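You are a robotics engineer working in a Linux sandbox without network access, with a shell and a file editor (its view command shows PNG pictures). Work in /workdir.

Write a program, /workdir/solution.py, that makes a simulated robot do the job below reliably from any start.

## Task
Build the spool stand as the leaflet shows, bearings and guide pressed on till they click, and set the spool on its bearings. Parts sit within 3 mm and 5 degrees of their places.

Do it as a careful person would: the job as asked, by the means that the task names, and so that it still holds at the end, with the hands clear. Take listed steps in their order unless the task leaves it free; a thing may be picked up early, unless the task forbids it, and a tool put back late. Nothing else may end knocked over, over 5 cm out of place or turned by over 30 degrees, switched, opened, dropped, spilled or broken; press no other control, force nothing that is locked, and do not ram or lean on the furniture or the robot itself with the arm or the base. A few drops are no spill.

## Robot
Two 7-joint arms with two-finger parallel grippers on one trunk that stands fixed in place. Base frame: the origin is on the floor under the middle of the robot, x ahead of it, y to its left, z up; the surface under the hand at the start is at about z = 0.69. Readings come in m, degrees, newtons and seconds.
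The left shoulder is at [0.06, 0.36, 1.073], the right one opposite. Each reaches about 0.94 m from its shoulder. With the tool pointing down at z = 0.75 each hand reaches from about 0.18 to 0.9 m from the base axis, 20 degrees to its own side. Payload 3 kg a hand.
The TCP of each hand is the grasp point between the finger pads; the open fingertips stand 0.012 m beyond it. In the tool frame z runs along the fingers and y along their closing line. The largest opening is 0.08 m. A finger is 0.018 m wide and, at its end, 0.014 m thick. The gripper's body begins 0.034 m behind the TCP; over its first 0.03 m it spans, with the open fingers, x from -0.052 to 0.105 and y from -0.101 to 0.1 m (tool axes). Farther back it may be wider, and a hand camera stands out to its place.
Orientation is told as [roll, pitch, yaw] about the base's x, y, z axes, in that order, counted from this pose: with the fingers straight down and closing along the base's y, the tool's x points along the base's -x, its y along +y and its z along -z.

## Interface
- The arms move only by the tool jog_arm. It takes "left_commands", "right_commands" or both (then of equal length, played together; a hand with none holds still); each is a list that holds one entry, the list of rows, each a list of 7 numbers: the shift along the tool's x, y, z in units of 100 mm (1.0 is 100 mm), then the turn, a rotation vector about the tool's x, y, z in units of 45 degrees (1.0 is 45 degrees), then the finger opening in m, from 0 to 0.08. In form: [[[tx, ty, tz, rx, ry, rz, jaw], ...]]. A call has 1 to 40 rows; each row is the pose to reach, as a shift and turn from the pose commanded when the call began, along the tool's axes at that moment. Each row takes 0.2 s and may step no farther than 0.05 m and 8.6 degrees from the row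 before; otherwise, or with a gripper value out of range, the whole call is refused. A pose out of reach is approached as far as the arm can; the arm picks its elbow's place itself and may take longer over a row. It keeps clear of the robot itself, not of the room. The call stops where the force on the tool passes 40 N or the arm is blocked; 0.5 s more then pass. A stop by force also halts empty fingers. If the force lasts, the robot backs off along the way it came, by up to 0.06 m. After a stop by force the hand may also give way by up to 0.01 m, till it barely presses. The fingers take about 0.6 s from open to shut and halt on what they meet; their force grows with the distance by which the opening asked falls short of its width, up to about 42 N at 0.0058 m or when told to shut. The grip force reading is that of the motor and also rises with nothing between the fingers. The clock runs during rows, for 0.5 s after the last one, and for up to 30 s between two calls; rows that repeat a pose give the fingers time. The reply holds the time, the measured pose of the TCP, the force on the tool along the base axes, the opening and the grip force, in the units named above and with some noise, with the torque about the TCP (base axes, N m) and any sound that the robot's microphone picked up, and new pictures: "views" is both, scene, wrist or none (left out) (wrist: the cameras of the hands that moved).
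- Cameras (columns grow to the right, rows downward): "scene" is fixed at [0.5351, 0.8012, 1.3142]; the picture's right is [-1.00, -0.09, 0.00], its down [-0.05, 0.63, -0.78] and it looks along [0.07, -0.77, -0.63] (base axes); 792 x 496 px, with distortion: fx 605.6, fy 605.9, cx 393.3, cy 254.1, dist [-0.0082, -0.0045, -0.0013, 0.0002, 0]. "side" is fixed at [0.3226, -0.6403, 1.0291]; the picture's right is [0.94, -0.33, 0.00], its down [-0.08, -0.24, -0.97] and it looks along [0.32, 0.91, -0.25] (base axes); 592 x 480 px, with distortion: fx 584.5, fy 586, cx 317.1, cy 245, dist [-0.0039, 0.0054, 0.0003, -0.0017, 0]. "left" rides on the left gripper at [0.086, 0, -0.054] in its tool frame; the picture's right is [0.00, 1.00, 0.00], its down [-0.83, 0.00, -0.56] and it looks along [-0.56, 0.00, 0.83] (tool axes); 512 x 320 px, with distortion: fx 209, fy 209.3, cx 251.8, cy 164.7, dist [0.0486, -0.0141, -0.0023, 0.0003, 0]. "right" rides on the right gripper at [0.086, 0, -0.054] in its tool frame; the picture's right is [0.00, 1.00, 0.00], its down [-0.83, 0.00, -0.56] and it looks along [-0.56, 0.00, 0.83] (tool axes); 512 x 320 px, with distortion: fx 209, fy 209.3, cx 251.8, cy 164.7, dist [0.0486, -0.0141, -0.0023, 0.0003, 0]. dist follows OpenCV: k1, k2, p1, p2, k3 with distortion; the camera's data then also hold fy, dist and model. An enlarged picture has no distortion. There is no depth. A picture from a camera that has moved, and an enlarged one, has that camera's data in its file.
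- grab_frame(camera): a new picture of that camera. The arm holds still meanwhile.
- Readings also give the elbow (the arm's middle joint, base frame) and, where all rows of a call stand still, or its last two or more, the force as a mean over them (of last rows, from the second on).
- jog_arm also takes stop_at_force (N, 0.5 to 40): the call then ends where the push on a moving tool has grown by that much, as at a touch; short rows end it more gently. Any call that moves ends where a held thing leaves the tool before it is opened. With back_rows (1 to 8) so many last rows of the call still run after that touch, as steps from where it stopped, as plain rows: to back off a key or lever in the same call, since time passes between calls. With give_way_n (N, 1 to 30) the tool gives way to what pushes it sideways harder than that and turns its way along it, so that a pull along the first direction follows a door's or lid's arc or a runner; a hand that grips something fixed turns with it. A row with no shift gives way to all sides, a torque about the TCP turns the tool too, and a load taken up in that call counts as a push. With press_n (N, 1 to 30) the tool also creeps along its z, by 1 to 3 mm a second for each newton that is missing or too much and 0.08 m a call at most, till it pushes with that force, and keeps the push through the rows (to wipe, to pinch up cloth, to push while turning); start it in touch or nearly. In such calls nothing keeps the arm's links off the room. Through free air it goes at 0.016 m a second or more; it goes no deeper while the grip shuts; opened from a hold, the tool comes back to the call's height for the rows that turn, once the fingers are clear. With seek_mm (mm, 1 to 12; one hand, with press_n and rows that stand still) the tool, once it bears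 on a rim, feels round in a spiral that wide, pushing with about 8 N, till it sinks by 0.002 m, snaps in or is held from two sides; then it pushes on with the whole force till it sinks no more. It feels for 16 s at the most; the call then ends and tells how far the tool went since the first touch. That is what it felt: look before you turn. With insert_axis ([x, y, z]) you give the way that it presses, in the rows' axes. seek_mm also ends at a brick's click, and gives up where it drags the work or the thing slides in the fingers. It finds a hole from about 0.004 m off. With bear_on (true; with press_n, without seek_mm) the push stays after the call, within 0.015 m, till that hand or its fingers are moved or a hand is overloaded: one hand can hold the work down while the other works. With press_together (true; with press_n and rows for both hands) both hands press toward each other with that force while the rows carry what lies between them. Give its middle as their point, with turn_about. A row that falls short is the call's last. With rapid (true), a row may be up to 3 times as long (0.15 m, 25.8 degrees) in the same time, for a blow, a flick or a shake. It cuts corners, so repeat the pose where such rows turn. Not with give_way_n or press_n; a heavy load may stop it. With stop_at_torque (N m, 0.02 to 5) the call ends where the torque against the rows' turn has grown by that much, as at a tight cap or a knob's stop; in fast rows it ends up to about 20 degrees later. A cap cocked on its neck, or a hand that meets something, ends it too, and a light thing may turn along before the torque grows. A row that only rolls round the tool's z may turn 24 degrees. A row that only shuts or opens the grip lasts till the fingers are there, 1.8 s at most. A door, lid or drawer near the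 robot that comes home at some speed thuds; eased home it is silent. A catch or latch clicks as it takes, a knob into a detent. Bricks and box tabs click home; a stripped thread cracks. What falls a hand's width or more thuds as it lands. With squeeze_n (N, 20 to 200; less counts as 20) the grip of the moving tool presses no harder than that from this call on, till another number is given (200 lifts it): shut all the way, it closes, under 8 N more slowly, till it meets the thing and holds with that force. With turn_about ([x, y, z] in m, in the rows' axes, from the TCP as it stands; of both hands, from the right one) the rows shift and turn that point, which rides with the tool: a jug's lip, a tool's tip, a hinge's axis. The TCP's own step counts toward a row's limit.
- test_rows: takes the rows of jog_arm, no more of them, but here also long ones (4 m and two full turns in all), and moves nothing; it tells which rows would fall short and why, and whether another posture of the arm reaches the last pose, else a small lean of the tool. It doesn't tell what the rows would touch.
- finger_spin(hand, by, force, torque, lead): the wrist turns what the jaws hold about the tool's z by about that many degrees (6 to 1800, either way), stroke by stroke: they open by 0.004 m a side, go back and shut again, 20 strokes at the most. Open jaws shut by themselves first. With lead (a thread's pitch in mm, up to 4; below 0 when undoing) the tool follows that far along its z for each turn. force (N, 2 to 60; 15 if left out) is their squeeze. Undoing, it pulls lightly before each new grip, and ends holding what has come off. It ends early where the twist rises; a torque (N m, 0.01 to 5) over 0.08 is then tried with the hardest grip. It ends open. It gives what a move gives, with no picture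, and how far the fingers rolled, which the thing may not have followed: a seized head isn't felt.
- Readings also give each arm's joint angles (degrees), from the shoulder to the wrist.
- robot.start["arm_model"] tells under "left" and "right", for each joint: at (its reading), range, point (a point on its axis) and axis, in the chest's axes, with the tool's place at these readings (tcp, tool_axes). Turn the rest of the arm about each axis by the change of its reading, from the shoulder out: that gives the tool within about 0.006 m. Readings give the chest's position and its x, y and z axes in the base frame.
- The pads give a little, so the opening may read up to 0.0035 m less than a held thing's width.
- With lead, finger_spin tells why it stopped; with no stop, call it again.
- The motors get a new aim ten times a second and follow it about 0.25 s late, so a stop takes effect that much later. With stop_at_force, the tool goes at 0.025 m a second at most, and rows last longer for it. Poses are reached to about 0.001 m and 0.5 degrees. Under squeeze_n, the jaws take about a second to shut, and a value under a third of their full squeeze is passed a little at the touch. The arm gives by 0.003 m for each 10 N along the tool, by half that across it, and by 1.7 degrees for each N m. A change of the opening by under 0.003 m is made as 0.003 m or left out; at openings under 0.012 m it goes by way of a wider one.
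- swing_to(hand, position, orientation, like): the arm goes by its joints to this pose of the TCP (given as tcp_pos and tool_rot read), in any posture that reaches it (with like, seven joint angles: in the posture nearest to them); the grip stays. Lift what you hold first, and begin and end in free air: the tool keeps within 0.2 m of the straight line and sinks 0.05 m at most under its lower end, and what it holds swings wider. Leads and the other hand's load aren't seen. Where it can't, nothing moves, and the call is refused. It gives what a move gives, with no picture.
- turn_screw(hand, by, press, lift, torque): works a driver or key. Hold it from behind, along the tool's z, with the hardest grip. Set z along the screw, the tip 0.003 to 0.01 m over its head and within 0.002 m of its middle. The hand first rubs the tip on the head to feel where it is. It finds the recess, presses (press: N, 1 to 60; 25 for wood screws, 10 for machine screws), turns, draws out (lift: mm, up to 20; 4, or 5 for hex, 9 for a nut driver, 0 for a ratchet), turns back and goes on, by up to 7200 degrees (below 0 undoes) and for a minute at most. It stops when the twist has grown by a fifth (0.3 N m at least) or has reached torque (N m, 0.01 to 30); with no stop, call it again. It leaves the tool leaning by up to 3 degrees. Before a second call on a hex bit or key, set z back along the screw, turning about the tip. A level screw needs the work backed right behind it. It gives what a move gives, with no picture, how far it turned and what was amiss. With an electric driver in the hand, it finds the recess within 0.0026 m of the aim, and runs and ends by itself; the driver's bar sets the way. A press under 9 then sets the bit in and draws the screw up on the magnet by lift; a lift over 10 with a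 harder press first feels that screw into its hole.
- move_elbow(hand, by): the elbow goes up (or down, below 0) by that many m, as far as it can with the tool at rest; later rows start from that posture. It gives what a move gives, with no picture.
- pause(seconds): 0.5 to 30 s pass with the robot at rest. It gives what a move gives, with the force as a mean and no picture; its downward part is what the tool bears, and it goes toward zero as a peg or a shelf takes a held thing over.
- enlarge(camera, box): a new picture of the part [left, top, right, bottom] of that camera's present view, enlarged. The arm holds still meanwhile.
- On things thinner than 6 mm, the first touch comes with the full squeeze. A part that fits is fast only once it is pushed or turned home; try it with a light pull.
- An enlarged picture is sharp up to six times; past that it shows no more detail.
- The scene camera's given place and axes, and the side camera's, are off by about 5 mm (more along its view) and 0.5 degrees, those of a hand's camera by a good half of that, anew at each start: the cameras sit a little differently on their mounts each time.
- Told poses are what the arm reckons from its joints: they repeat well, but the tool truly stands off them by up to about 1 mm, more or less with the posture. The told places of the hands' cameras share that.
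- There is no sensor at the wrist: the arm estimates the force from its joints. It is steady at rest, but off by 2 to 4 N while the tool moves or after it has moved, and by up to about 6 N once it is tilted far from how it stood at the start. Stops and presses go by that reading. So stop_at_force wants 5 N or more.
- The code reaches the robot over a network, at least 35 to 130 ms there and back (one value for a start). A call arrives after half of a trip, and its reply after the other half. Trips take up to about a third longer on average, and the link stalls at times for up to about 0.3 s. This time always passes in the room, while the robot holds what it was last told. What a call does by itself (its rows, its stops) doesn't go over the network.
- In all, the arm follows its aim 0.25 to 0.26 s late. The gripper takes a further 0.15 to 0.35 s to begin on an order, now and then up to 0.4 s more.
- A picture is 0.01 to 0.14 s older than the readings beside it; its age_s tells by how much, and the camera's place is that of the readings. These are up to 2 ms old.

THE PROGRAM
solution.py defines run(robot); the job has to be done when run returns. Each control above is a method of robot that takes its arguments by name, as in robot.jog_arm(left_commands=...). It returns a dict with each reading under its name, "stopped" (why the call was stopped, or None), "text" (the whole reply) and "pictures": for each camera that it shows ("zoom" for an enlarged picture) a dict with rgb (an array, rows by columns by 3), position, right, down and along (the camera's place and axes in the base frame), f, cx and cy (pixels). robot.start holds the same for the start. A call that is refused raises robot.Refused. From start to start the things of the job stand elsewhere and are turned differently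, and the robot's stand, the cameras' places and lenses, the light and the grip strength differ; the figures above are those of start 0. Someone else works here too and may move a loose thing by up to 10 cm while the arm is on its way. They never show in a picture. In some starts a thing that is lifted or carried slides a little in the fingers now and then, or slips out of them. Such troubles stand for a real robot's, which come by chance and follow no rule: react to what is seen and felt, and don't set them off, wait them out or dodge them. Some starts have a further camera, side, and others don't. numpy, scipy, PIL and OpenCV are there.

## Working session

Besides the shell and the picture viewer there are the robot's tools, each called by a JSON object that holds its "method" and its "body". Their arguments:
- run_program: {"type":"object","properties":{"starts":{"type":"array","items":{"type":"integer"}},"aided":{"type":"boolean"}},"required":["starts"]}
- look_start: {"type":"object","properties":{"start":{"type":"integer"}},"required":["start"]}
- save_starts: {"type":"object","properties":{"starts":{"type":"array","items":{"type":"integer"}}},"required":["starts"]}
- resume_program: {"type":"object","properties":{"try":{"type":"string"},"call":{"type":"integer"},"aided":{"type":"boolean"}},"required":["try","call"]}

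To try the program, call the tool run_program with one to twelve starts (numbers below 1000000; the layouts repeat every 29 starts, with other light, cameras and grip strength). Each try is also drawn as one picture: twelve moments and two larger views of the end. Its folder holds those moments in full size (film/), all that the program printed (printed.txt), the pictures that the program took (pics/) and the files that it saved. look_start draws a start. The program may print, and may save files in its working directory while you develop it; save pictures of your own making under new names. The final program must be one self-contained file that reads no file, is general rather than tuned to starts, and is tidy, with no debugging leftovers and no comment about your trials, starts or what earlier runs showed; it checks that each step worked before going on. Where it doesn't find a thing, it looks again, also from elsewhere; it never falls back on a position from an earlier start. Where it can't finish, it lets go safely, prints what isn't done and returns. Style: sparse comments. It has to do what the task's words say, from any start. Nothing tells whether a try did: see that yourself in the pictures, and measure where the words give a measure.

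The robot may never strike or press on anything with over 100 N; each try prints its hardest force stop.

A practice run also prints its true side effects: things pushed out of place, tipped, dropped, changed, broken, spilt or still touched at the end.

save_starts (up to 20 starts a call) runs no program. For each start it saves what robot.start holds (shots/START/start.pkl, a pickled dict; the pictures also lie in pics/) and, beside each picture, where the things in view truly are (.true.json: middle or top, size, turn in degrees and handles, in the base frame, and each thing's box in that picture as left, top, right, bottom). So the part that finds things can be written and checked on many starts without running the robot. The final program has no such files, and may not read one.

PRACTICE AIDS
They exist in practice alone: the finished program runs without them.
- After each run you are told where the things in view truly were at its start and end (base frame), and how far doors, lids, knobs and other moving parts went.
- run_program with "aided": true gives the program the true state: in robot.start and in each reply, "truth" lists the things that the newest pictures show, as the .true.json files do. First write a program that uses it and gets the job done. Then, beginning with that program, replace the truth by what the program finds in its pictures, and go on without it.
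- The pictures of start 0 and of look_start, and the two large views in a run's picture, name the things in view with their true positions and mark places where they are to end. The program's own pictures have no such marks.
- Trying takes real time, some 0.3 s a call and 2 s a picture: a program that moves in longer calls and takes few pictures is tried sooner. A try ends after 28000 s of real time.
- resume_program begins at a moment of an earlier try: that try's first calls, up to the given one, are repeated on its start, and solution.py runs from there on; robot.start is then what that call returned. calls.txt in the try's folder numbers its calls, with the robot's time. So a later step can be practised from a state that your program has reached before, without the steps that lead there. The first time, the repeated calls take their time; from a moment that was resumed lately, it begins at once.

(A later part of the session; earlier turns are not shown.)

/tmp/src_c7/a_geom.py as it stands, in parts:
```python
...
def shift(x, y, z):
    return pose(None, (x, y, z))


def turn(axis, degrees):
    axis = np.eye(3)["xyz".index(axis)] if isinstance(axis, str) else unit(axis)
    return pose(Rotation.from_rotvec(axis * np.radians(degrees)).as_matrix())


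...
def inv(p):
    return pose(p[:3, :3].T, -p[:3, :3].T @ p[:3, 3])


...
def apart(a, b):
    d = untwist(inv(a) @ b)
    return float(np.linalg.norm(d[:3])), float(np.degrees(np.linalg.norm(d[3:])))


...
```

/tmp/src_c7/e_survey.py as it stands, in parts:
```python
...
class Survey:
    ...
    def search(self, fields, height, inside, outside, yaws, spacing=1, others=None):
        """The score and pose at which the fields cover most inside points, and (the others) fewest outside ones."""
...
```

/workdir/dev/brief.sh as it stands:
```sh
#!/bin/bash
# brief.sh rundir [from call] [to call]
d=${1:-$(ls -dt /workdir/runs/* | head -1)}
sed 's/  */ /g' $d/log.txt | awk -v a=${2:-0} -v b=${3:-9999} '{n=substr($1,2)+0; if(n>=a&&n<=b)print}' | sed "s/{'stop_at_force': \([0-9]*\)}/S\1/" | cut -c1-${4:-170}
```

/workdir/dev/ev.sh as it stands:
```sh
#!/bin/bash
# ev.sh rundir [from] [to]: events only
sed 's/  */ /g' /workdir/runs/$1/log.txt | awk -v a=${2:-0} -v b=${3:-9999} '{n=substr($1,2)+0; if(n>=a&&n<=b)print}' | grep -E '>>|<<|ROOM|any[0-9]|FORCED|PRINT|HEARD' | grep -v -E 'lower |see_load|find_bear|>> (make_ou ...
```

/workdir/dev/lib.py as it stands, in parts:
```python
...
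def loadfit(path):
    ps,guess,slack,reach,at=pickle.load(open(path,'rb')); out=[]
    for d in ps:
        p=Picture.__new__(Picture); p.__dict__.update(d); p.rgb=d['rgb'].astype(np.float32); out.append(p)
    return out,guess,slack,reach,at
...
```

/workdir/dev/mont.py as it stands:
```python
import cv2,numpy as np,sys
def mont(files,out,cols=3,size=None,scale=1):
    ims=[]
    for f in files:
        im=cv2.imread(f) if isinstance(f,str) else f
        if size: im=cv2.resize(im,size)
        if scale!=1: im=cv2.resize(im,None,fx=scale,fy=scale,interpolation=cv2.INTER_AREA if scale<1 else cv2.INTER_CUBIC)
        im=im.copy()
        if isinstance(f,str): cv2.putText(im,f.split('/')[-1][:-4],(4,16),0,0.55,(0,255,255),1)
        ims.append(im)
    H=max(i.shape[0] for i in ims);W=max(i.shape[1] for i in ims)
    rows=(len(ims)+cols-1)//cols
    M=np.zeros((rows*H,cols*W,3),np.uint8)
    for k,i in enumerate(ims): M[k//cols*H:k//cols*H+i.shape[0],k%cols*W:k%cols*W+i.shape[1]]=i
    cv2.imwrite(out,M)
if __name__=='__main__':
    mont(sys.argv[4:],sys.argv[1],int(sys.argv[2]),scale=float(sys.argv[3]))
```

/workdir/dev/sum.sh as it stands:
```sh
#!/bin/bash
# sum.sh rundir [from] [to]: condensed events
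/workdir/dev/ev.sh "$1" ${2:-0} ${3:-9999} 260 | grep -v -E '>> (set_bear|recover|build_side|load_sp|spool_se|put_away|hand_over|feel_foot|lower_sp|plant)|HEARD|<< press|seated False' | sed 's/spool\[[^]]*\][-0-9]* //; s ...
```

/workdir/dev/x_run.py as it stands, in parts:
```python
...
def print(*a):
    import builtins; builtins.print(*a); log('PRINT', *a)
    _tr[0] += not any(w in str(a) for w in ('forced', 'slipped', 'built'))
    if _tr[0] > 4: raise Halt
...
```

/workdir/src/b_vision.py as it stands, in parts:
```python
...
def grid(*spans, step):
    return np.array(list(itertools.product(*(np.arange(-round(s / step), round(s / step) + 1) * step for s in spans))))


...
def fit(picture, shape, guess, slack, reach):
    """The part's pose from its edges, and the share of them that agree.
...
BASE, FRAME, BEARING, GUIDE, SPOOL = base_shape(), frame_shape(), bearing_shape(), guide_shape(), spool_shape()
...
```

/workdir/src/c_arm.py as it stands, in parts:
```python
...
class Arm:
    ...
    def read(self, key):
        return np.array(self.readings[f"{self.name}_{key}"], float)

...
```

View /workdir/runs/051_start49/film.png

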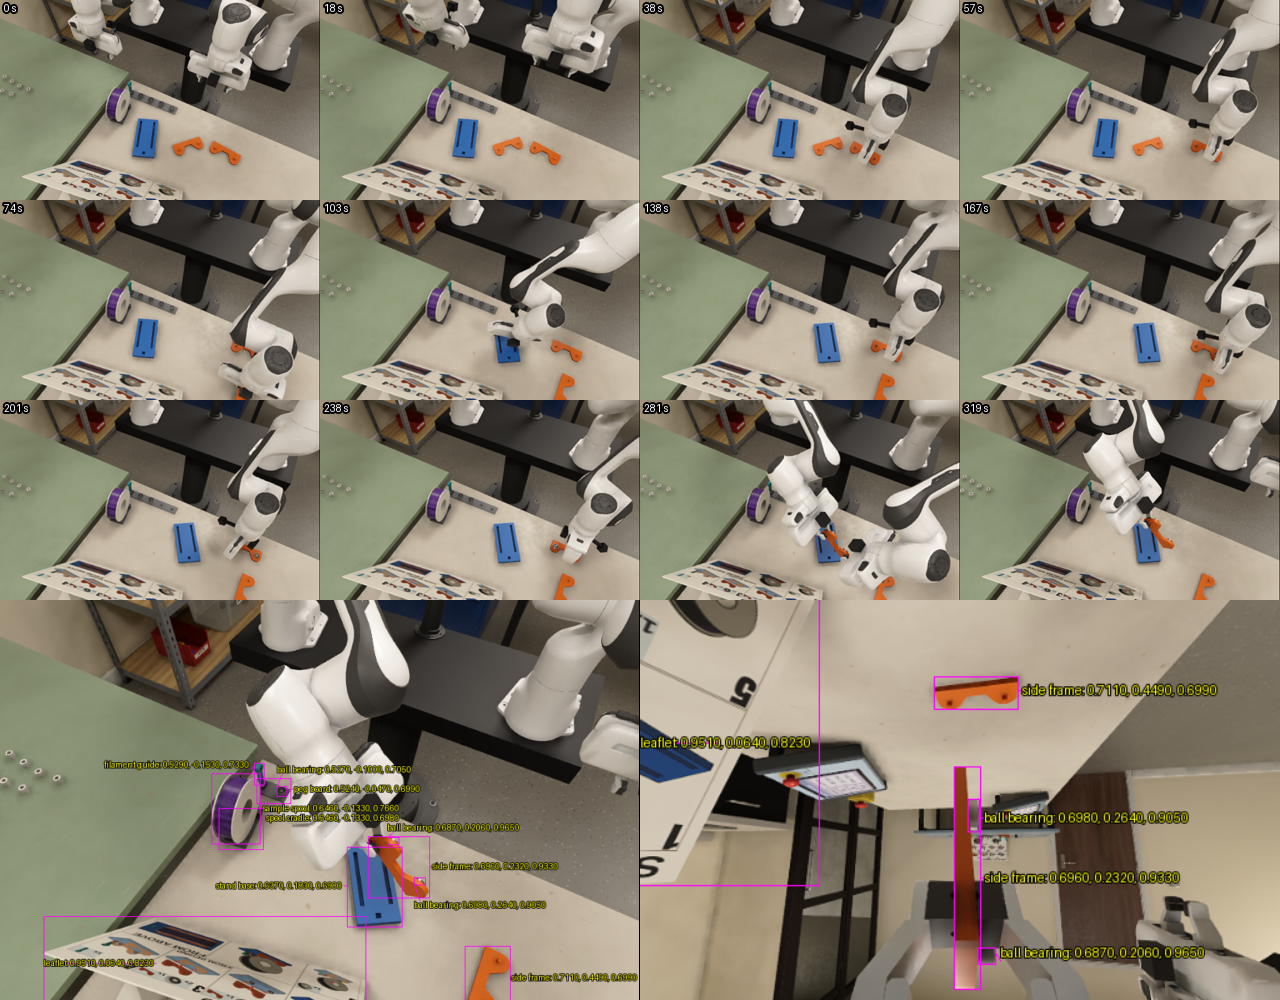

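```bash
cd /workdir; dev/brief.sh runs/051_start49 106 134 220; ls runs/051_start49/*.jpg | tail -8
```

```text
[106] fit42 orange share 0.90 [534.4 408.09 693.85] rpy[ 0.02 0.08 -90.11] moved [-0.2 -0.19 -0.15] [ 0.02 0.08 -0.02]
[107] jog l t=239.6 [544.6 408.3 730.8] [ 0. -0.2 -90.1] F [ 0.1 -0.7 -1.4] w 0.0361 q [ 28 131 -58] 
[107] >> lower left 
[108] jog l t=241.8 [543.9 408.4 703.1] [ 0. -0.2 -90.1] F [ 0.1 -0.7 -1.4] w 0.0361 q [ 24 129 -56] S10 
[108] << lower -0.4
[109] jog l t=243.4 [543.9 408.4 703.1] [ 0. -0.2 -90.1] F [ 0.5 -0.5 -1.4] w 0.0192 q [ 24 129 -56] 
[110] jog l t=245.2 [544.4 408.5 728.7] [ -0.1 -0.2 -90.1] F [ 0.4 0.2 -1.7] w 0.0192 q [ 27 131 -58] 
[111] jog l t=250.8 [699.3 240.7 839.5] [ -0.2 -45.4 -99.9] F [-0.1 -2.1 0.2] w 0.0192 q [ 61 98 -94] 
[111] >> hand_over left right 0.03 0.036
[111] >> see_load left
[112] fit43 orange share 0.88 [688.22 235.66 833.06] rpy[ -0.13 -45.07 -99.92] moved [-0.07 -0.52 -0.34] [ 0.03 0.13 -0.04]
[113] jog r t=252.0 [ 419.9 -479.9 1019.8] [-0.1 0.4 0. ] F [-2.1 -1.4 0.1] w 0.08 q [-13 152 -12] 
[114] jog r t=261.2 [674.4 137.9 929.9] [44.9 0.6 -9.8] F [-3.6 -1. -1.1] w 0.0298 q [12 86 1] 
[115] jog r t=262.2 [674.4 137.7 929.9] [44.9 0.6 -9.9] F [-3.7 -1. -1.2] w 0.0298 q [12 86 1] 
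[115] off [-0.6 0.1 -2.3] 0.5
[116] jog r t=263.4 [675.5 137.2 931.9] [ 44.8 -0.1 -10.4] F [-4.1 -0.5 -0.9] w 0.0298 q [12 87 1] 
[117] jog r t=265.0 [681.2 172.1 895.7] [ 44.8 -0.1 -10.4] F [-3.1 -1.3 -2. ] w 0.0298 q [12 78 3] 
[118] jog r t=267.4 [686.6 200.2 867.6] [ 44.8 -0.1 -10.3] F [-4.1 -0.8 0.3] w 0.0298 q [11 69 6] S10 
[119] jog r t=269.0 [686.7 200.2 867.8] [ 44.9 -0.1 -10.3] F [-4.2 -0.8 0.7] w 0.0078 q [11 69 6] 
[120] jog l t=270.6 [699.4 240.7 839.3] [ 0. -45.3 -100. ] F [ 0. -2. -0.7] w 0.0362 q [ 61 98 -94] 
[121] jog l t=272.6 [710.2 302.7 902.7] [ 0. -45.3 -100. ] F [-1. -3.1 -0.8] w 0.0362 q [ 65 95 -96] 
[122] jog r t=276.2 [691.2 183.3 874.7] [ -0.1 -45.1 79.6] F [-2.9 1.1 -0.1] w 0.0078 q [ 25 74 -77] 
[122] >> hand_over right left 0.03 0.03
[122] >> see_load right
[123] fit44 orange share 0.66 [697.47 217.85 834.92] rpy[ 89.66 -45.79 -100.37] moved [-3.51 1.46 -0.25] [-0.37 0.08 0.66]
[123] << near 0.66 0.79 [0.02 6.8 ]
[123] fit45 orange share 0.74 [699.98 232.36 822.71] rpy[ 88.34 -38.74 -99.79] moved [-0.38 0.5 0.07] [-0.1 0.1 0.29]
[124] jog l t=280.6 [710.3 281.2 860. ] [ -1.4 -38.9 -99.9] F [ 1.3 -1.3 0. ] w 0.0302 q [ 61 95 -92] 
[125] jog l t=283.2 [704.9 257. 828.7] [ -1.4 -38.9 -99.9] F [ 1.3 -1.2 0.3] w 0.0302 q [ 59 96 -92] S10 
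[126] jog l t=284.8 [704.1 256.5 828.3] [ -1.3 -38.9 -99.9] F [-1.8 -1.4 0.5] w 0.0169 q [ 59 96 -92] 
[126] !! hand_over the left hand did not get hold of the frame
[126] !! fetch_frame the left hand did not get hold of the frame
[126] !! build_side the left hand did not get hold of the frame
[126] PRINT the first frame: the left hand did not get hold of the frame
[126] >> recover False
[127] jog l t=286.2 [705. 257.1 828.4] [ -1.7 -38.5 -99.7] F [ 0.6 -2.3 0.3] w 0.0289 q [ 59 96 -91] 
[128] jog l t=288.0 [712.6 293.7 875.8] [ -1.7 -38.5 -99.7] F [ 1.4 -0.8 -1.6] w 0.0289 q [ 61 94 -93] 
[129] mov l t=290.1 [712.9 293. 875.6] [ -1.7 -38.6 -99.7] F [ 0.8 -1. -0.2] w 0.0289 q [ 4 92 -124] {'hand': 'left', 'by': 0.2} left hand out of reach, approached as far as the arm can: row 1
[130] jog r t=291.9 [690.8 183.3 894.2] [ -0.3 -45. 79.9] F [-2.4 -0.5 -2.6] w 0.0078 q [ 24 75 -76] 
[131] mov r t=293.0 [690.7 183.6 894.4] [ -0.3 -45. 79.9] F [-1.5 -0.6 -1.8] w 0.0078 q [ 14 74 -82] {'hand': 'right', 'by': 0.2} right hand out of reach, approached as far as the arm can: row 1
[132] jog l t=298.9 [450.4 501.2 998.9] [ 0.1 -0.1 -0.4] F [ 1.3 0.7 -0.7] w 0.0289 q [-11 148 -16] 
[132] off [ 0.4 1.2 -1.1] 0.4
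[133] jog l t=300.0 [ 449.9 499.5 1000. ] [ 0.1 -0.1 0.1] F [0.7 0.3 0.6] w 0.0289 q [-10 149 -16] 
[133] >> put_away right
[133] >> set_down right 
[133] !! set_down the right hand has no room there
[133] >> set_down right 
[133] !! set_down the right hand has no room there
[133] >> set_down right 
[133] !! set_down the right hand has no room there
[133] >> set_down right 
[133] !! set_down the right hand has no room there
[133] >> set_down right 
[133] !! set_down the right hand has no room there
[133] >> set_down right 
[133] !! set_down the right hand has no room there
[133] >> set_down right 
[133] !! set_down the right hand has no room there
[133] >> set_down right 
[133] !! set_down the right hand has no room there
[133] >> set_down right 
[133] !! set_down the right hand has no room there
[133] >> set_down right 
[133] !! set_down the right hand has no room there
[133] !! put_away there is no room to set the frame down
[133] !! recover there is no room to set the frame down
[133] PRINT the first frame: there is no room to set the frame down
[133] >> recover False
[134] mov l t=301.6 [ 449.9 499.6 1000. ] [ 0.1 -0.1 0.1] F [0.3 0.2 0.6] w 0.0289 q [-10 149 -16] {'hand': 'left', 'by': 0.2} left hand out of reach, approached as far as the arm can: row 1
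runs/051_start49/fit038_0.jpg
runs/051_start49/fit039_0.jpg
runs/051_start49/fit040_0.jpg
runs/051_start49/fit041_0.jpg
runs/051_start49/fit042_0.jpg
runs/051_start49/fit043_0.jpg
runs/051_start49/fit044_0.jpg
runs/051_start49/fit045_0.jpg
```

```bash
cd /workdir; python3 dev/mont.py /tmp/m.png 2 1.2 runs/051_start49/fit044_0.jpg runs/051_start49/fit045_0.jpg; for r in runs/051* runs/048* runs/046*; do echo $r; grep -A2 '>> see_load right' $r/log.txt | grep -E 'fit|near' | cut -c1-170; done
```

```text
runs/051_start44
[200] fit74 orange share 0.73 [695.14 214.82 837.21] rpy[90.13 44.85 80.38] moved [ 0.02  0.02 -0.28] [-0.17 -0.01  0.13]
[297] fit103 orange share 0.61 [696.24 214.55 835.6 ] rpy[ 89.94 -44.55 -99.9 ] moved [-1.08 -0.55  0.24] [ 0.16  0.15 -0.51]
[355] fit138 purple share 0.60 [660.72  79.49 899.04] rpy[ -0.32 -49.79  89.87] moved [ 0.01 -0.19 -0.23] [ 0.04  0.01 -0.21]
runs/051_start45
[203] fit78 orange share 0.61 [695.67 216.21 835.87] rpy[  91.13  -44.42 -100.52] moved [-1.73  0.73 -0.16] [ 1.07 -0.35 -0.59]
[300] fit98 orange share 0.70 [694.76 214.57 837.09] rpy[89.67 45.04 80.41] moved [-0.79 -0.08 -0.54] [-0.35  0.47  0.02]
runs/051_start46
[134] fit58 orange share 0.59 [695.05 214.16 836.59] rpy[ 89.45 -44.54 -99.89] moved [0.11 0.02 0.35] [ 0.    0.1  -0.43]
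[134] << near 0.59 0.74 [0.01 7.76]
[365] fit118 orange share 0.70 [695.26 213.58 837.28] rpy[89.1  44.68 79.82] moved [-0.34 -0.52 -0.13] [-0.37 -0.29  0.02]
runs/051_start47
[120] fit44 orange share 0.75 [695.89 215.27 837.2 ] rpy[90.61 44.94 80.51] moved [-0.18 -0.18 -0.1 ] [ 0.15  0.5  -0.05]
[281] fit78 orange share 0.64 [696.17 215.91 836.76] rpy[  88.05  -44.34 -100.47] moved [-0.85  0.1  -0.02] [-2.21 -0.32 -0.42]
runs/051_start48
[127] fit44 orange share 0.74 [695.17 214.05 836.71] rpy[89.55 44.78 80.25] moved [-0.44 -1.26 -0.39] [-0.38  0.11 -0.06]
[224] fit71 orange share 0.71 [695.39 214.53 839.37] rpy[ 87.33 -46.84 -99.46] moved [ 2.57  1.64 -0.06] [-2.43  0.17  2.07]
runs/051_start49
[123] fit44 orange share 0.66 [697.47 217.85 834.92] rpy[  89.66  -45.79 -100.37] moved [-3.51  1.46 -0.25] [-0.37  0.08  0.66]
[123] << near 0.66 0.79 [0.02 6.8 ]
runs/048_start42
[122] fit44 orange share 0.73 [694.91 214.27 836.21] rpy[89.61 44.81 79.74] moved [ 0.17 -0.6  -0.82] [-0.43  0.01  0.19]
[218] fit80 orange share 0.61 [695.97 215.18 836.21] rpy[  90.24  -44.75 -100.31] moved [-0.84 -0.09 -0.19] [-0.1  -0.3  -0.03]
[311] fit118 purple share 0.59 [660.46  79.51 898.74] rpy[  0.71 -48.73  89.3 ] moved [-0.55 -0.2  -0.33] [-0.16  1.26 -0.21]
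runs/048_start43
[186] fit63 orange share 0.71 [694.49 214.84 835.99] rpy[90.76 44.99 80.62] moved [ 0.67 -0.26 -0.97] [-0.09  0.44  0.13]
[341] fit124 orange share 0.67 [695.91 216.86 836.52] rpy[  88.21  -44.78 -100.59] moved [-1.98  0.47 -0.02] [-1.87 -0.36 -0.03]
[463] fit204 purple share 0.57 [660.11  81.22 898.06] rpy[  0.38 -49.64  89.75] moved [-0.18 -0.01 -1.06] [ 0.02 -0.03 -0.19]
runs/046_start19
[122] fit44 orange share 0.72 [694.59 216.27 836.84] rpy[89.72 44.95 80.75] moved [ 0.33  0.47 -0.58] [-0.11  0.2  -0.18]
[223] fit62 orange share 0.80 [696.04 215.43 836.28] rpy[  89.59  -45.87 -100.61] moved [-0.14  0.59 -0.52] [-0.62 -0.46  0.88]
runs/046_start25
[122] fit44 orange share 0.78 [695.87 213.73 837.41] rpy[89.2  44.96 79.87] moved [-0.29 -0.36  0.61] [-0.32 -0.23  0.06]
[216] fit68 orange share 0.82 [695.4  215.35 838.02] rpy[90.48 45.68 80.45] moved [-0.01  1.05 -0.25] [-0.05  0.28 -0.79]
[313] fit101 orange share 0.80 [695.49 215.14 836.98] rpy[ 90.44 -45.94 -99.77] moved [0.14 1.36 0.18] [0.34 0.44 0.9 ]
[411] fit123 orange share 0.82 [695.8  213.84 837.5 ] rpy[  90.34  -44.96 -100.27] moved [ 0.57 -0.27 -0.63] [ 0.11 -0.36 -0.36]
runs/046_start26
[126] fit44 orange share 0.63 [696.11 216.47 835.08] rpy[ 91.74 -44.7  -99.92] moved [-2.52 -0.06  0.36] [ 2.17  0.3  -0.23]
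[278] fit98 orange share 0.62 [696.45 215.56 833.86] rpy[ 91.2  -44.41 -99.77] moved [-2.35 -0.48  0.02] [ 1.95  0.26 -0.65]
[382] fit143 purple share 0.55 [661.31  79.05 896.74] rpy[  0.18 -44.87  89.31] moved [-0.37 -0.32 -0.99] [-0.13  0.01 -0.39]
runs/046_start27
[131] fit48 orange share 0.73 [695.98 214.85 837.44] rpy[ 89.6  -45.55 -99.83] moved [0.18 0.65 0.4 ] [-0.21  0.1   0.57]
[230] fit75 orange share 0.74 [695.81 214.37 836.92] rpy[89.88 44.92 80.39] moved [-0.77 -0.3   0.44] [-0.13  0.06 -0.07]
[285] fit92 purple share 0.79 [660.72  78.15 898.51] rpy[ -0.13 -45.02  90.1 ] moved [-0.24 -0.36  0.06] [-0.17 -0.08 -0.18]
runs/046_start28
[108] fit43 orange share 0.73 [695.1  215.24 837.78] rpy[90.53 44.67 80.17] moved [-0.06  0.31 -0.1 ] [0.36 0.14 0.02]
[198] fit70 orange share 0.66 [695.1  217.25 835.4 ] rpy[ 87.38 -44.81 -99.94] moved [-2.52  0.77  0.32] [-2.27 -0.16 -0.14]
```

View /tmp/m.png

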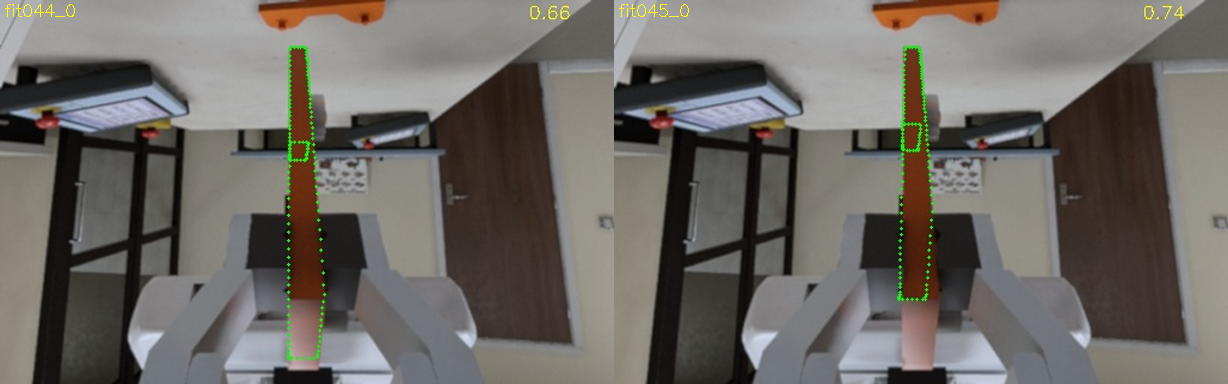

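```bash
cd /workdir; for r in runs/051* runs/050* runs/049* runs/048* runs/047* runs/046*; do grep -B3 -A1 '<< near' $r/log.txt | grep -E 'near|>>|fit' | sed 's/rpy.*moved//' | cut -c1-110 | sed "s/^/${r:5:12} /"; done; dev/brief.sh runs/051_start46 133 148 170
```

```text
051_start46 [133] >> hand_over right left  0.03  0.03
051_start46 [133] >> see_load right
051_start46 [134] fit58 orange share 0.59 [695.05 214.16 836.59]  [0.11 0.02 0.35] [ 0.    0.1  -0.43]
051_start46 [134] << near 0.59 0.74 [0.01 7.76]
051_start46 [134] fit59 orange share 0.71 [694.25 209.03 843.61]  [-2.16 -1.24  0.1 ] [ 0.06 -0.21 -2.53]
051_start49 [122] >> hand_over right left  0.03  0.03
051_start49 [122] >> see_load right
051_start49 [123] fit44 orange share 0.66 [697.47 217.85 834.92]  [-3.51  1.46 -0.25] [-0.37  0.08  0.66]
051_start49 [123] << near 0.66 0.79 [0.02 6.8 ]
051_start49 [123] fit45 orange share 0.74 [699.98 232.36 822.71]  [-0.38  0.5   0.07] [-0.1   0.1   0.29]
050_start43 [132] >> see_load left
050_start43 [133] fit46 orange share 0.52 [708.11 229.34 830.8 ]  [ 0.71 -0.03 -4.41] [-1.8   4.07 -0.14]
050_start43 [133] << near 0.52 0.72 [ 0.01 20.18]
050_start43 [133] fit47 orange share 0.69 [707.56 238.18 837.43]  [-0.01 -0.01 -0.15] [-0.    0.12 -0.03]
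[133] jog r t=321.4 [689.4 182. 875.3] [ 0.6 -44.9 79.1] F [-0.8 0.3 0.3] w 0.0077 q [ 24 75 -77] 
[133] >> hand_over right left 0.03 0.03
[133] >> see_load right
[134] fit58 orange share 0.59 [695.05 214.16 836.59] rpy[ 89.45 -44.54 -99.89] moved [0.11 0.02 0.35] [ 0. 0.1 -0.43]
[134] << near 0.59 0.74 [0.01 7.76]
[134] fit59 orange share 0.71 [694.25 209.03 843.61] rpy[ 91.05 -49.93 -99.41] moved [-2.16 -1.24 0.1 ] [ 0.06 -0.21 -2.53]
[135] jog l t=325.7 [703.1 265. 870.1] [ 0.4 -52.3 -98.6] F [ 0.3 -0.1 1.5] w 0.0297 q [ 61 97 -101] 
[136] jog l t=328.3 [698.5 234.2 845.6] [ 0.4 -52.3 -98.5] F [-1. 0.3 -0.4] w 0.0297 q [ 60 99 -101] S10 
[137] jog l t=329.9 [698.2 234.2 845.6] [ 0.5 -52.3 -99. ] F [-2.1 0.3 -0.4] w 0.0077 q [ 60 98 -101] 
[138] jog r t=331.5 [689.5 182.3 875.7] [ -0.1 -44.6 79.8] F [-0.4 0.4 -0.1] w 0.0297 q [ 24 75 -77] 
[139] jog r t=333.6 [678.5 119.7 939.9] [ -0.1 -44.7 79.8] F [-0.6 -0.2 0.1] w 0.0297 q [ 28 90 -81] 
[140] jog r t=342.2 [ 419.1 -479.7 1022.1] [-0.2 0.1 0.1] F [-0.7 0.8 0.9] w 0.0297 q [ 1 153 -18] 
[141] jog r t=343.1 [ 419.2 -479.6 1022. ] [-0.2 0.1 0.1] F [-0.6 0.9 0.9] w 0.0297 q [ 1 153 -18] 
[141] off [-0.8 0.4 2. ] 0.2
[142] jog r t=344.3 [ 419.8 -479.9 1020.3] [ 0. -0.1 -0.2] F [-0.3 0.3 1.4] w 0.0297 q [ 0 153 -18] 
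[143] jog l t=349.0 [682. 191.4 741.5] [ -0.2 0.5 -36.3] F [-0.5 0. 1.1] w 0.0075 q [ 15 101 -8] 
[143] >> see_load left
[144] fit60 orange share 0.72 [686.46 187.53 722.99] rpy[ 89.49 4.45 -36.54] moved [-10.13 1.76 0.3 ] [-0.55 -0.12 -4.27]
[145] fit61 blue share 0.99 [686.32 151.74 705.61] rpy[ 0.22 -0.04 -36.61] moved [-0.45 -0.56 -0.39] [ 0.22 -0.04 0.01]
[145] >> insert 5 
[146] jog l t=351.1 [690.4 187.1 732.7] [-11.7 -8.7 -34.6] F [-1.8 -0.9 0.6] w 0.0075 q [ 26 101 -19] 
[146] >> lower left 6 0.001
[147] jog l t=353.8 [691.1 187.4 726.2] [-11.7 -8.3 -34.6] F [-0.6 -0.5 4.3] w 0.0075 q [ 26 100 -19] S6 
[147] off [ 1.2 -0.4 1.4] 0.5
[147] << lower 1.4
[148] jog l t=362.0 [686.9 187.7 718.7] [ 0.3 -3.9 -36.4] F [-2.1 1.7 4.8] w 0.0075 q [ 13 101 -8] S25 
[148] off [ 0.5 -0.5 2.3] 0.2
[148] >> lower left 8 0.001grep: runs/047_start41/log.txt: No such file or directory
grep: runs/047_start42/log.txt: No such file or directory
grep: runs/047_start43/log.txt: No such file or directory
```

```bash
cd /workdir; for r in runs/051* runs/048* runs/046*; do echo $r $(grep '<< insert' $r/log.txt | awk '{print $4}'); done; for r in 051_start44 051_start45; do dev/sum.sh $r | head -24; done
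```

```text
runs/051_start44 6.57 5.38 7.6
runs/051_start45 7.94 6.74 8.5
runs/051_start46 5.3 7.58 7.8
runs/051_start47 7.16 7.53 8.4
runs/051_start48 6.04 6.53
runs/051_start49
runs/048_start42 5.6 7.27 8.4
runs/048_start43 6.25 7.4 0.5 0.2 0.2 0.1 7.9
runs/046_start19 7.27 7.74 8.2
runs/046_start25 6.62 5.61 8.2
runs/046_start26 4.83 5.16 8.0
runs/046_start27 5.92 7.37 8.4
runs/046_start28 7.7 5.48 7.8
[17] ROOM base[ 811 -105 706]159 frame[615 195 694]-95 frame[702 198 694]-86 guide[ 651 -229 694]-99
[17] >> move_aside frame
[17] >> pick left frame 0.036 
[20] PRINT the first frame: the frame is not where it was
[36] any26 frame share 1.00 6.0s
[36] << make_out frame [615.83 195.16 694.14] [ -0.57 0.02 -95.52] False tilt 1
[38] any27 frame share 1.00 5.3s
[38] << make_out frame [796.65 214.75 694.41] [ -0.66 -0.15 -82.73] False tilt 1
[71] ROOM base[ 811 -105 706]159 frame[616 195 694]-96 frame[797 215 694]-83 guide[ 651 -230 694]-95
[71] >> move_aside frame
[71] >> pick left frame 0.036 
[82] >> move_aside frame
[82] >> pick left frame 0.036 
[114] ROOM base[831 169 706]140 frame[674 562 694]-75 frame[702 379 694]-90 guide[ 651 -229 694]-95
[131] ROOM base[720 151 706]142 frame[674 562 694]-75 frame[702 379 694]-90 guide[ 651 -229 694]-99
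[131] >> check_pins frame
[134] << gaps [None, None]
[134] >> pick left bearing 0.04 
[153] >> pick left bearing 0.04 
[175] >> check_pins frame
[179] << gaps [-0.31, -0.52]
[179] >> pick left frame 0.036 
[215] << insert 6.57
[223] >> check_pins frame
[17] ROOM base[732 43 706]22 frame[609 312 694]114 frame[698 247 694]-79 guide[575 -49 694]-96
[17] >> move_aside frame
[17] >> pick left frame 0.036 
[20] PRINT the first frame: the frame is not where it was
[38] any28 frame share 1.00 5.8s
[38] << make_out frame [699.2 247.96 694.37] [ -0.72 -0.12 -79.44] False tilt 1
[40] any29 frame share 0.94 6.9s
[40] << make_out frame [646.32 358.74 693.55] [ 0.76 0.14 116.21] False tilt 1
[72] ROOM base[732 43 706]22 frame[699 248 694]-79 frame[646 359 694]116 guide[575 -50 694]-97
[72] >> move_aside frame
[72] >> pick left frame 0.036 
[84] >> move_aside frame
[84] >> pick left frame 0.036 
[116] ROOM base[770 281 706]31 frame[616 705 694]-60 frame[625 536 694]105 guide[575 -50 694]-98
[131] ROOM base[679 327 706]21 frame[616 705 694]-60 frame[625 535 694]105 guide[575 -49 694]-94
[131] >> check_pins frame
[133] << gaps [None, None]
[133] >> pick left bearing 0.04 
[158] >> pick left bearing 0.04 
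[179] >> check_pins frame
[182] << gaps [-0.64, -0.53]
[182] >> pick left frame 0.036 
[217] << insert 7.94
[225] >> check_pins frame
```

```bash
cd /workdir; cat dev/lib.py | head -30; cat dev/sub.py; ls runs | tr '\n' ' '; du -sh runs; df -h . | tail -1
```

```text
import sys,pickle,glob,os
sys.path.insert(0,'/workdir/dev')
exec(''.join(open(f).read() for f in sorted(glob.glob('/workdir/src/[a-y]_*.py'))))
from mont import mont
np.set_printoptions(precision=2,suppress=True,linewidth=170)
def loadfit(path):
    ps,guess,slack,reach,at=pickle.load(open(path,'rb')); out=[]
    for d in ps:
        p=Picture.__new__(Picture); p.__dict__.update(d); p.rgb=d['rgb'].astype(np.float32); out.append(p)
    return out,guess,slack,reach,at
def P(p): return f'{np.round(p[:3,3]*1000,2)} rpy{np.round(Rotation.from_matrix(p[:3,:3]).as_euler("xyz",degrees=True),2)}'
def overlay(p,pts,col=(0,255,0),im=None):
    im=p.rgb[:,:,::-1].clip(0,255).astype(np.uint8).copy() if im is None else im
    for u in p.project(pts):
        if abs(u).max()<5000: cv2.circle(im,tuple(np.round(u).astype(int)),1,col,-1)
    return im
def loadsurvey(path):
    ps,T,rd=pickle.load(open(path,'rb')); out=[]
    for d in ps:
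        p=Picture.__new__(Picture); p.__dict__.update(d); p.rgb=d['rgb'].astype(np.float32); out.append(p)
    return out,list({(t['name'],tuple(t['centre'])):t for t in T}.values()),rd
import json
from PIL import Image
def loadpic(run,name,arm=0):
    st=pickle.load(open(sorted(glob.glob(f'/workdir/runs/{run}/state*.pkl'))[-1],'rb')); a=st['arms'][arm]
    raw=json.load(open(f'/workdir/runs/{run}/pics/{name}.json')); raw['rgb']=np.array(Image.open(f'/workdir/runs/{run}/pics/{name}.png').convert('RGB'))
    rot=Rotation.from_matrix(np.stack([raw['right'],raw['down'],raw['along']],1)).as_matrix()
    return Picture(raw,pose(rot,raw['position'])@inv(CAMERA),a['mount'],a['white'])
def _p(p): return '/workdir/src/'+p+('' if p.endswith('.py') else '.py')
def sub(p,a,b):
    p=_p(p); s=open(p).read(); assert a in s,(p,a); open(p,'w').write(s.replace(a,b))
def cut(p,a,b,new):
    p=_p(p); s=open(p).read(); i=s.index(a); j=s.index(b,i) if b else len(s); open(p,'w').write(s[:i]+new+s[j:])
003_start0 004_start0 005_start0 006_start10 006_start16 006_start6 007_start0 008_start0 009_start0 009_start1 010_start0 011_start0 012_start0 013_start0 014_start25 015_start25 016_start0 017_start29 017_start30 017_start31 017_start32 017_start33 017_start34 017_start35 017_start36 017_start37 017_start38 017_start39 017_start40 018_start0 019_start0 020_start1 021_start1 022_start1 023_start1 024_start1 025_start0 025_start2 026_start0 026_start1 027_start2 027_start3 027_start4 027_start5 027_start6 027_start7 027_start8 027_start9 028_start6 028_start7 029_start7 030_start7 031_start7 032_start10 032_start11 032_start12 033_start13 033_start14 033_start15 034_start14 035_start15 036_start14 037_start14 038_start14 039_start16 039_start17 039_start18 040_start16 041_start16 042_start19 042_start20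 042_start21 042_start22 042_start23 042_start24 043_start0 044_start19 045_start19 046_start19 046_start25 046_start26 046_start27 046_start28 047_start41 047_start42 047_start43 048_start42 048_start43 049_start43 050_start43 051_start44 051_start45 051_start46 051_start47 051_start48 051_start49 6.4G	runs
/dev/vda        252G  8.0G   74G  10% /
```

```bash
cd /workdir/dev; cat > t_edge.py <<'E'
from lib import *
import re
rows=[]
for log in sorted(glob.glob('/workdir/runs/0[2-5]*/log.txt')):
    run=os.path.dirname(log)
    if int(os.path.basename(run)[:3])<39: continue
    L=open(log).read().split('\n')
    for i,l in enumerate(L):
        if '>> see_load left' in l and i+1<len(L):
            m=re.search(r'fit(\d+) (orange|teal)',L[i+1])
            if not m: continue
            (p,),guess,slack,reach,at=loadfit(f'{run}/fit{int(m[1]):03d}.pkl')
            rel=inv(p.hand)@guess; shape=FRAME if m[2]=='orange' else GUIDE
            edge=m[2]=='teal' or abs(rel[1,2])>0.9
            at,share=fit(p,shape,guess,slack,0.007)
            slid=[p.hand@shift(*by)@turn('y',a)@rel for by in grid(0.016,0,0.016,step=0.008) for a in (-15,0,15)]
            far,more=max((fit(p,shape,o,slack,0.007) for o in slid),key=lambda f:f[1])
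            print(os.path.basename(run),m[1],m[2],'edge' if edge else 'face',f'{share:.2f} {more:.2f}',np.round(apart(at,far),4), '<<<' if more>share+0.08 else '',flush=True)
E
timeout 570 python3 t_edge.py > /tmp/edge.txt; wc -l /tmp/edge.txt; grep '<<<' /tmp/edge.txt; for k in 'orange edge' 'orange face' 'teal'; do echo $k; grep "$k" /tmp/edge.txt | awk '{print $5}' | sort | tr '\n' ' '; echo; done
```

```text
131 /tmp/edge.txt
039_start17 189 teal edge 0.74 0.84 [0.01 7.19] <<<
039_start18 231 teal edge 0.74 0.85 [0.   3.71] <<<
042_start23 45 orange edge 0.73 0.81 [0.   2.44] <<<
046_start25 102 orange edge 0.72 0.83 [0.   2.54] <<<
046_start25 124 orange edge 0.68 0.83 [0.   2.43] <<<
048_start42 103 teal edge 0.75 0.85 [0.01 4.93] <<<
048_start42 115 teal edge 0.78 0.86 [0.  3.2] <<<
048_start43 147 teal edge 0.60 0.84 [0.02 0.7 ] <<<
048_start43 158 teal edge 0.64 0.85 [0.02 1.15] <<<
048_start43 169 teal edge 0.67 0.85 [0.02 1.1 ] <<<
048_start43 180 teal edge 0.68 0.85 [0.02 0.8 ] <<<
050_start43 46 orange face 0.53 0.72 [ 0.01 16.16] <<<
051_start45 99 orange edge 0.70 0.81 [0.   2.38] <<<
051_start47 83 teal edge 0.74 0.82 [0.01 7.57] <<<
orange edge
0.45 0.56 0.60 0.68 0.68 0.69 0.70 0.70 0.72 0.72 0.73 0.73 0.74 0.74 0.75 0.75 0.75 0.75 0.75 0.76 0.76 0.76 0.77 0.77 0.77 0.77 0.77 0.77 0.78 0.78 0.78 0.78 0.78 0.79 0.79 0.79 0.80 0.80 0.80 0.80 0.81 0.81 0.82 0.84 0.84 0.84 0.85 0.85 
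orange face
0.53 0.78 0.78 0.81 0.82 0.82 0.84 0.84 0.84 0.85 0.85 0.85 0.86 0.86 0.86 0.86 0.86 0.86 0.86 0.86 0.86 0.86 0.86 0.86 0.87 0.87 0.87 0.87 0.87 0.88 0.88 0.88 0.88 0.88 0.89 0.89 0.89 0.89 0.90 0.90 0.90 0.90 0.91 0.91 0.91 0.92 0.93 0.95 0.95 0.95 0.95 0.95 0.96 0.96 0.96 0.96 0.96 0.96 0.97 
teal
0.60 0.64 0.67 0.68 0.74 0.74 0.74 0.74 0.75 0.75 0.77 0.77 0.77 0.78 0.79 0.79 0.79 0.80 0.81 0.82 0.82 0.83 0.83 0.92 
```

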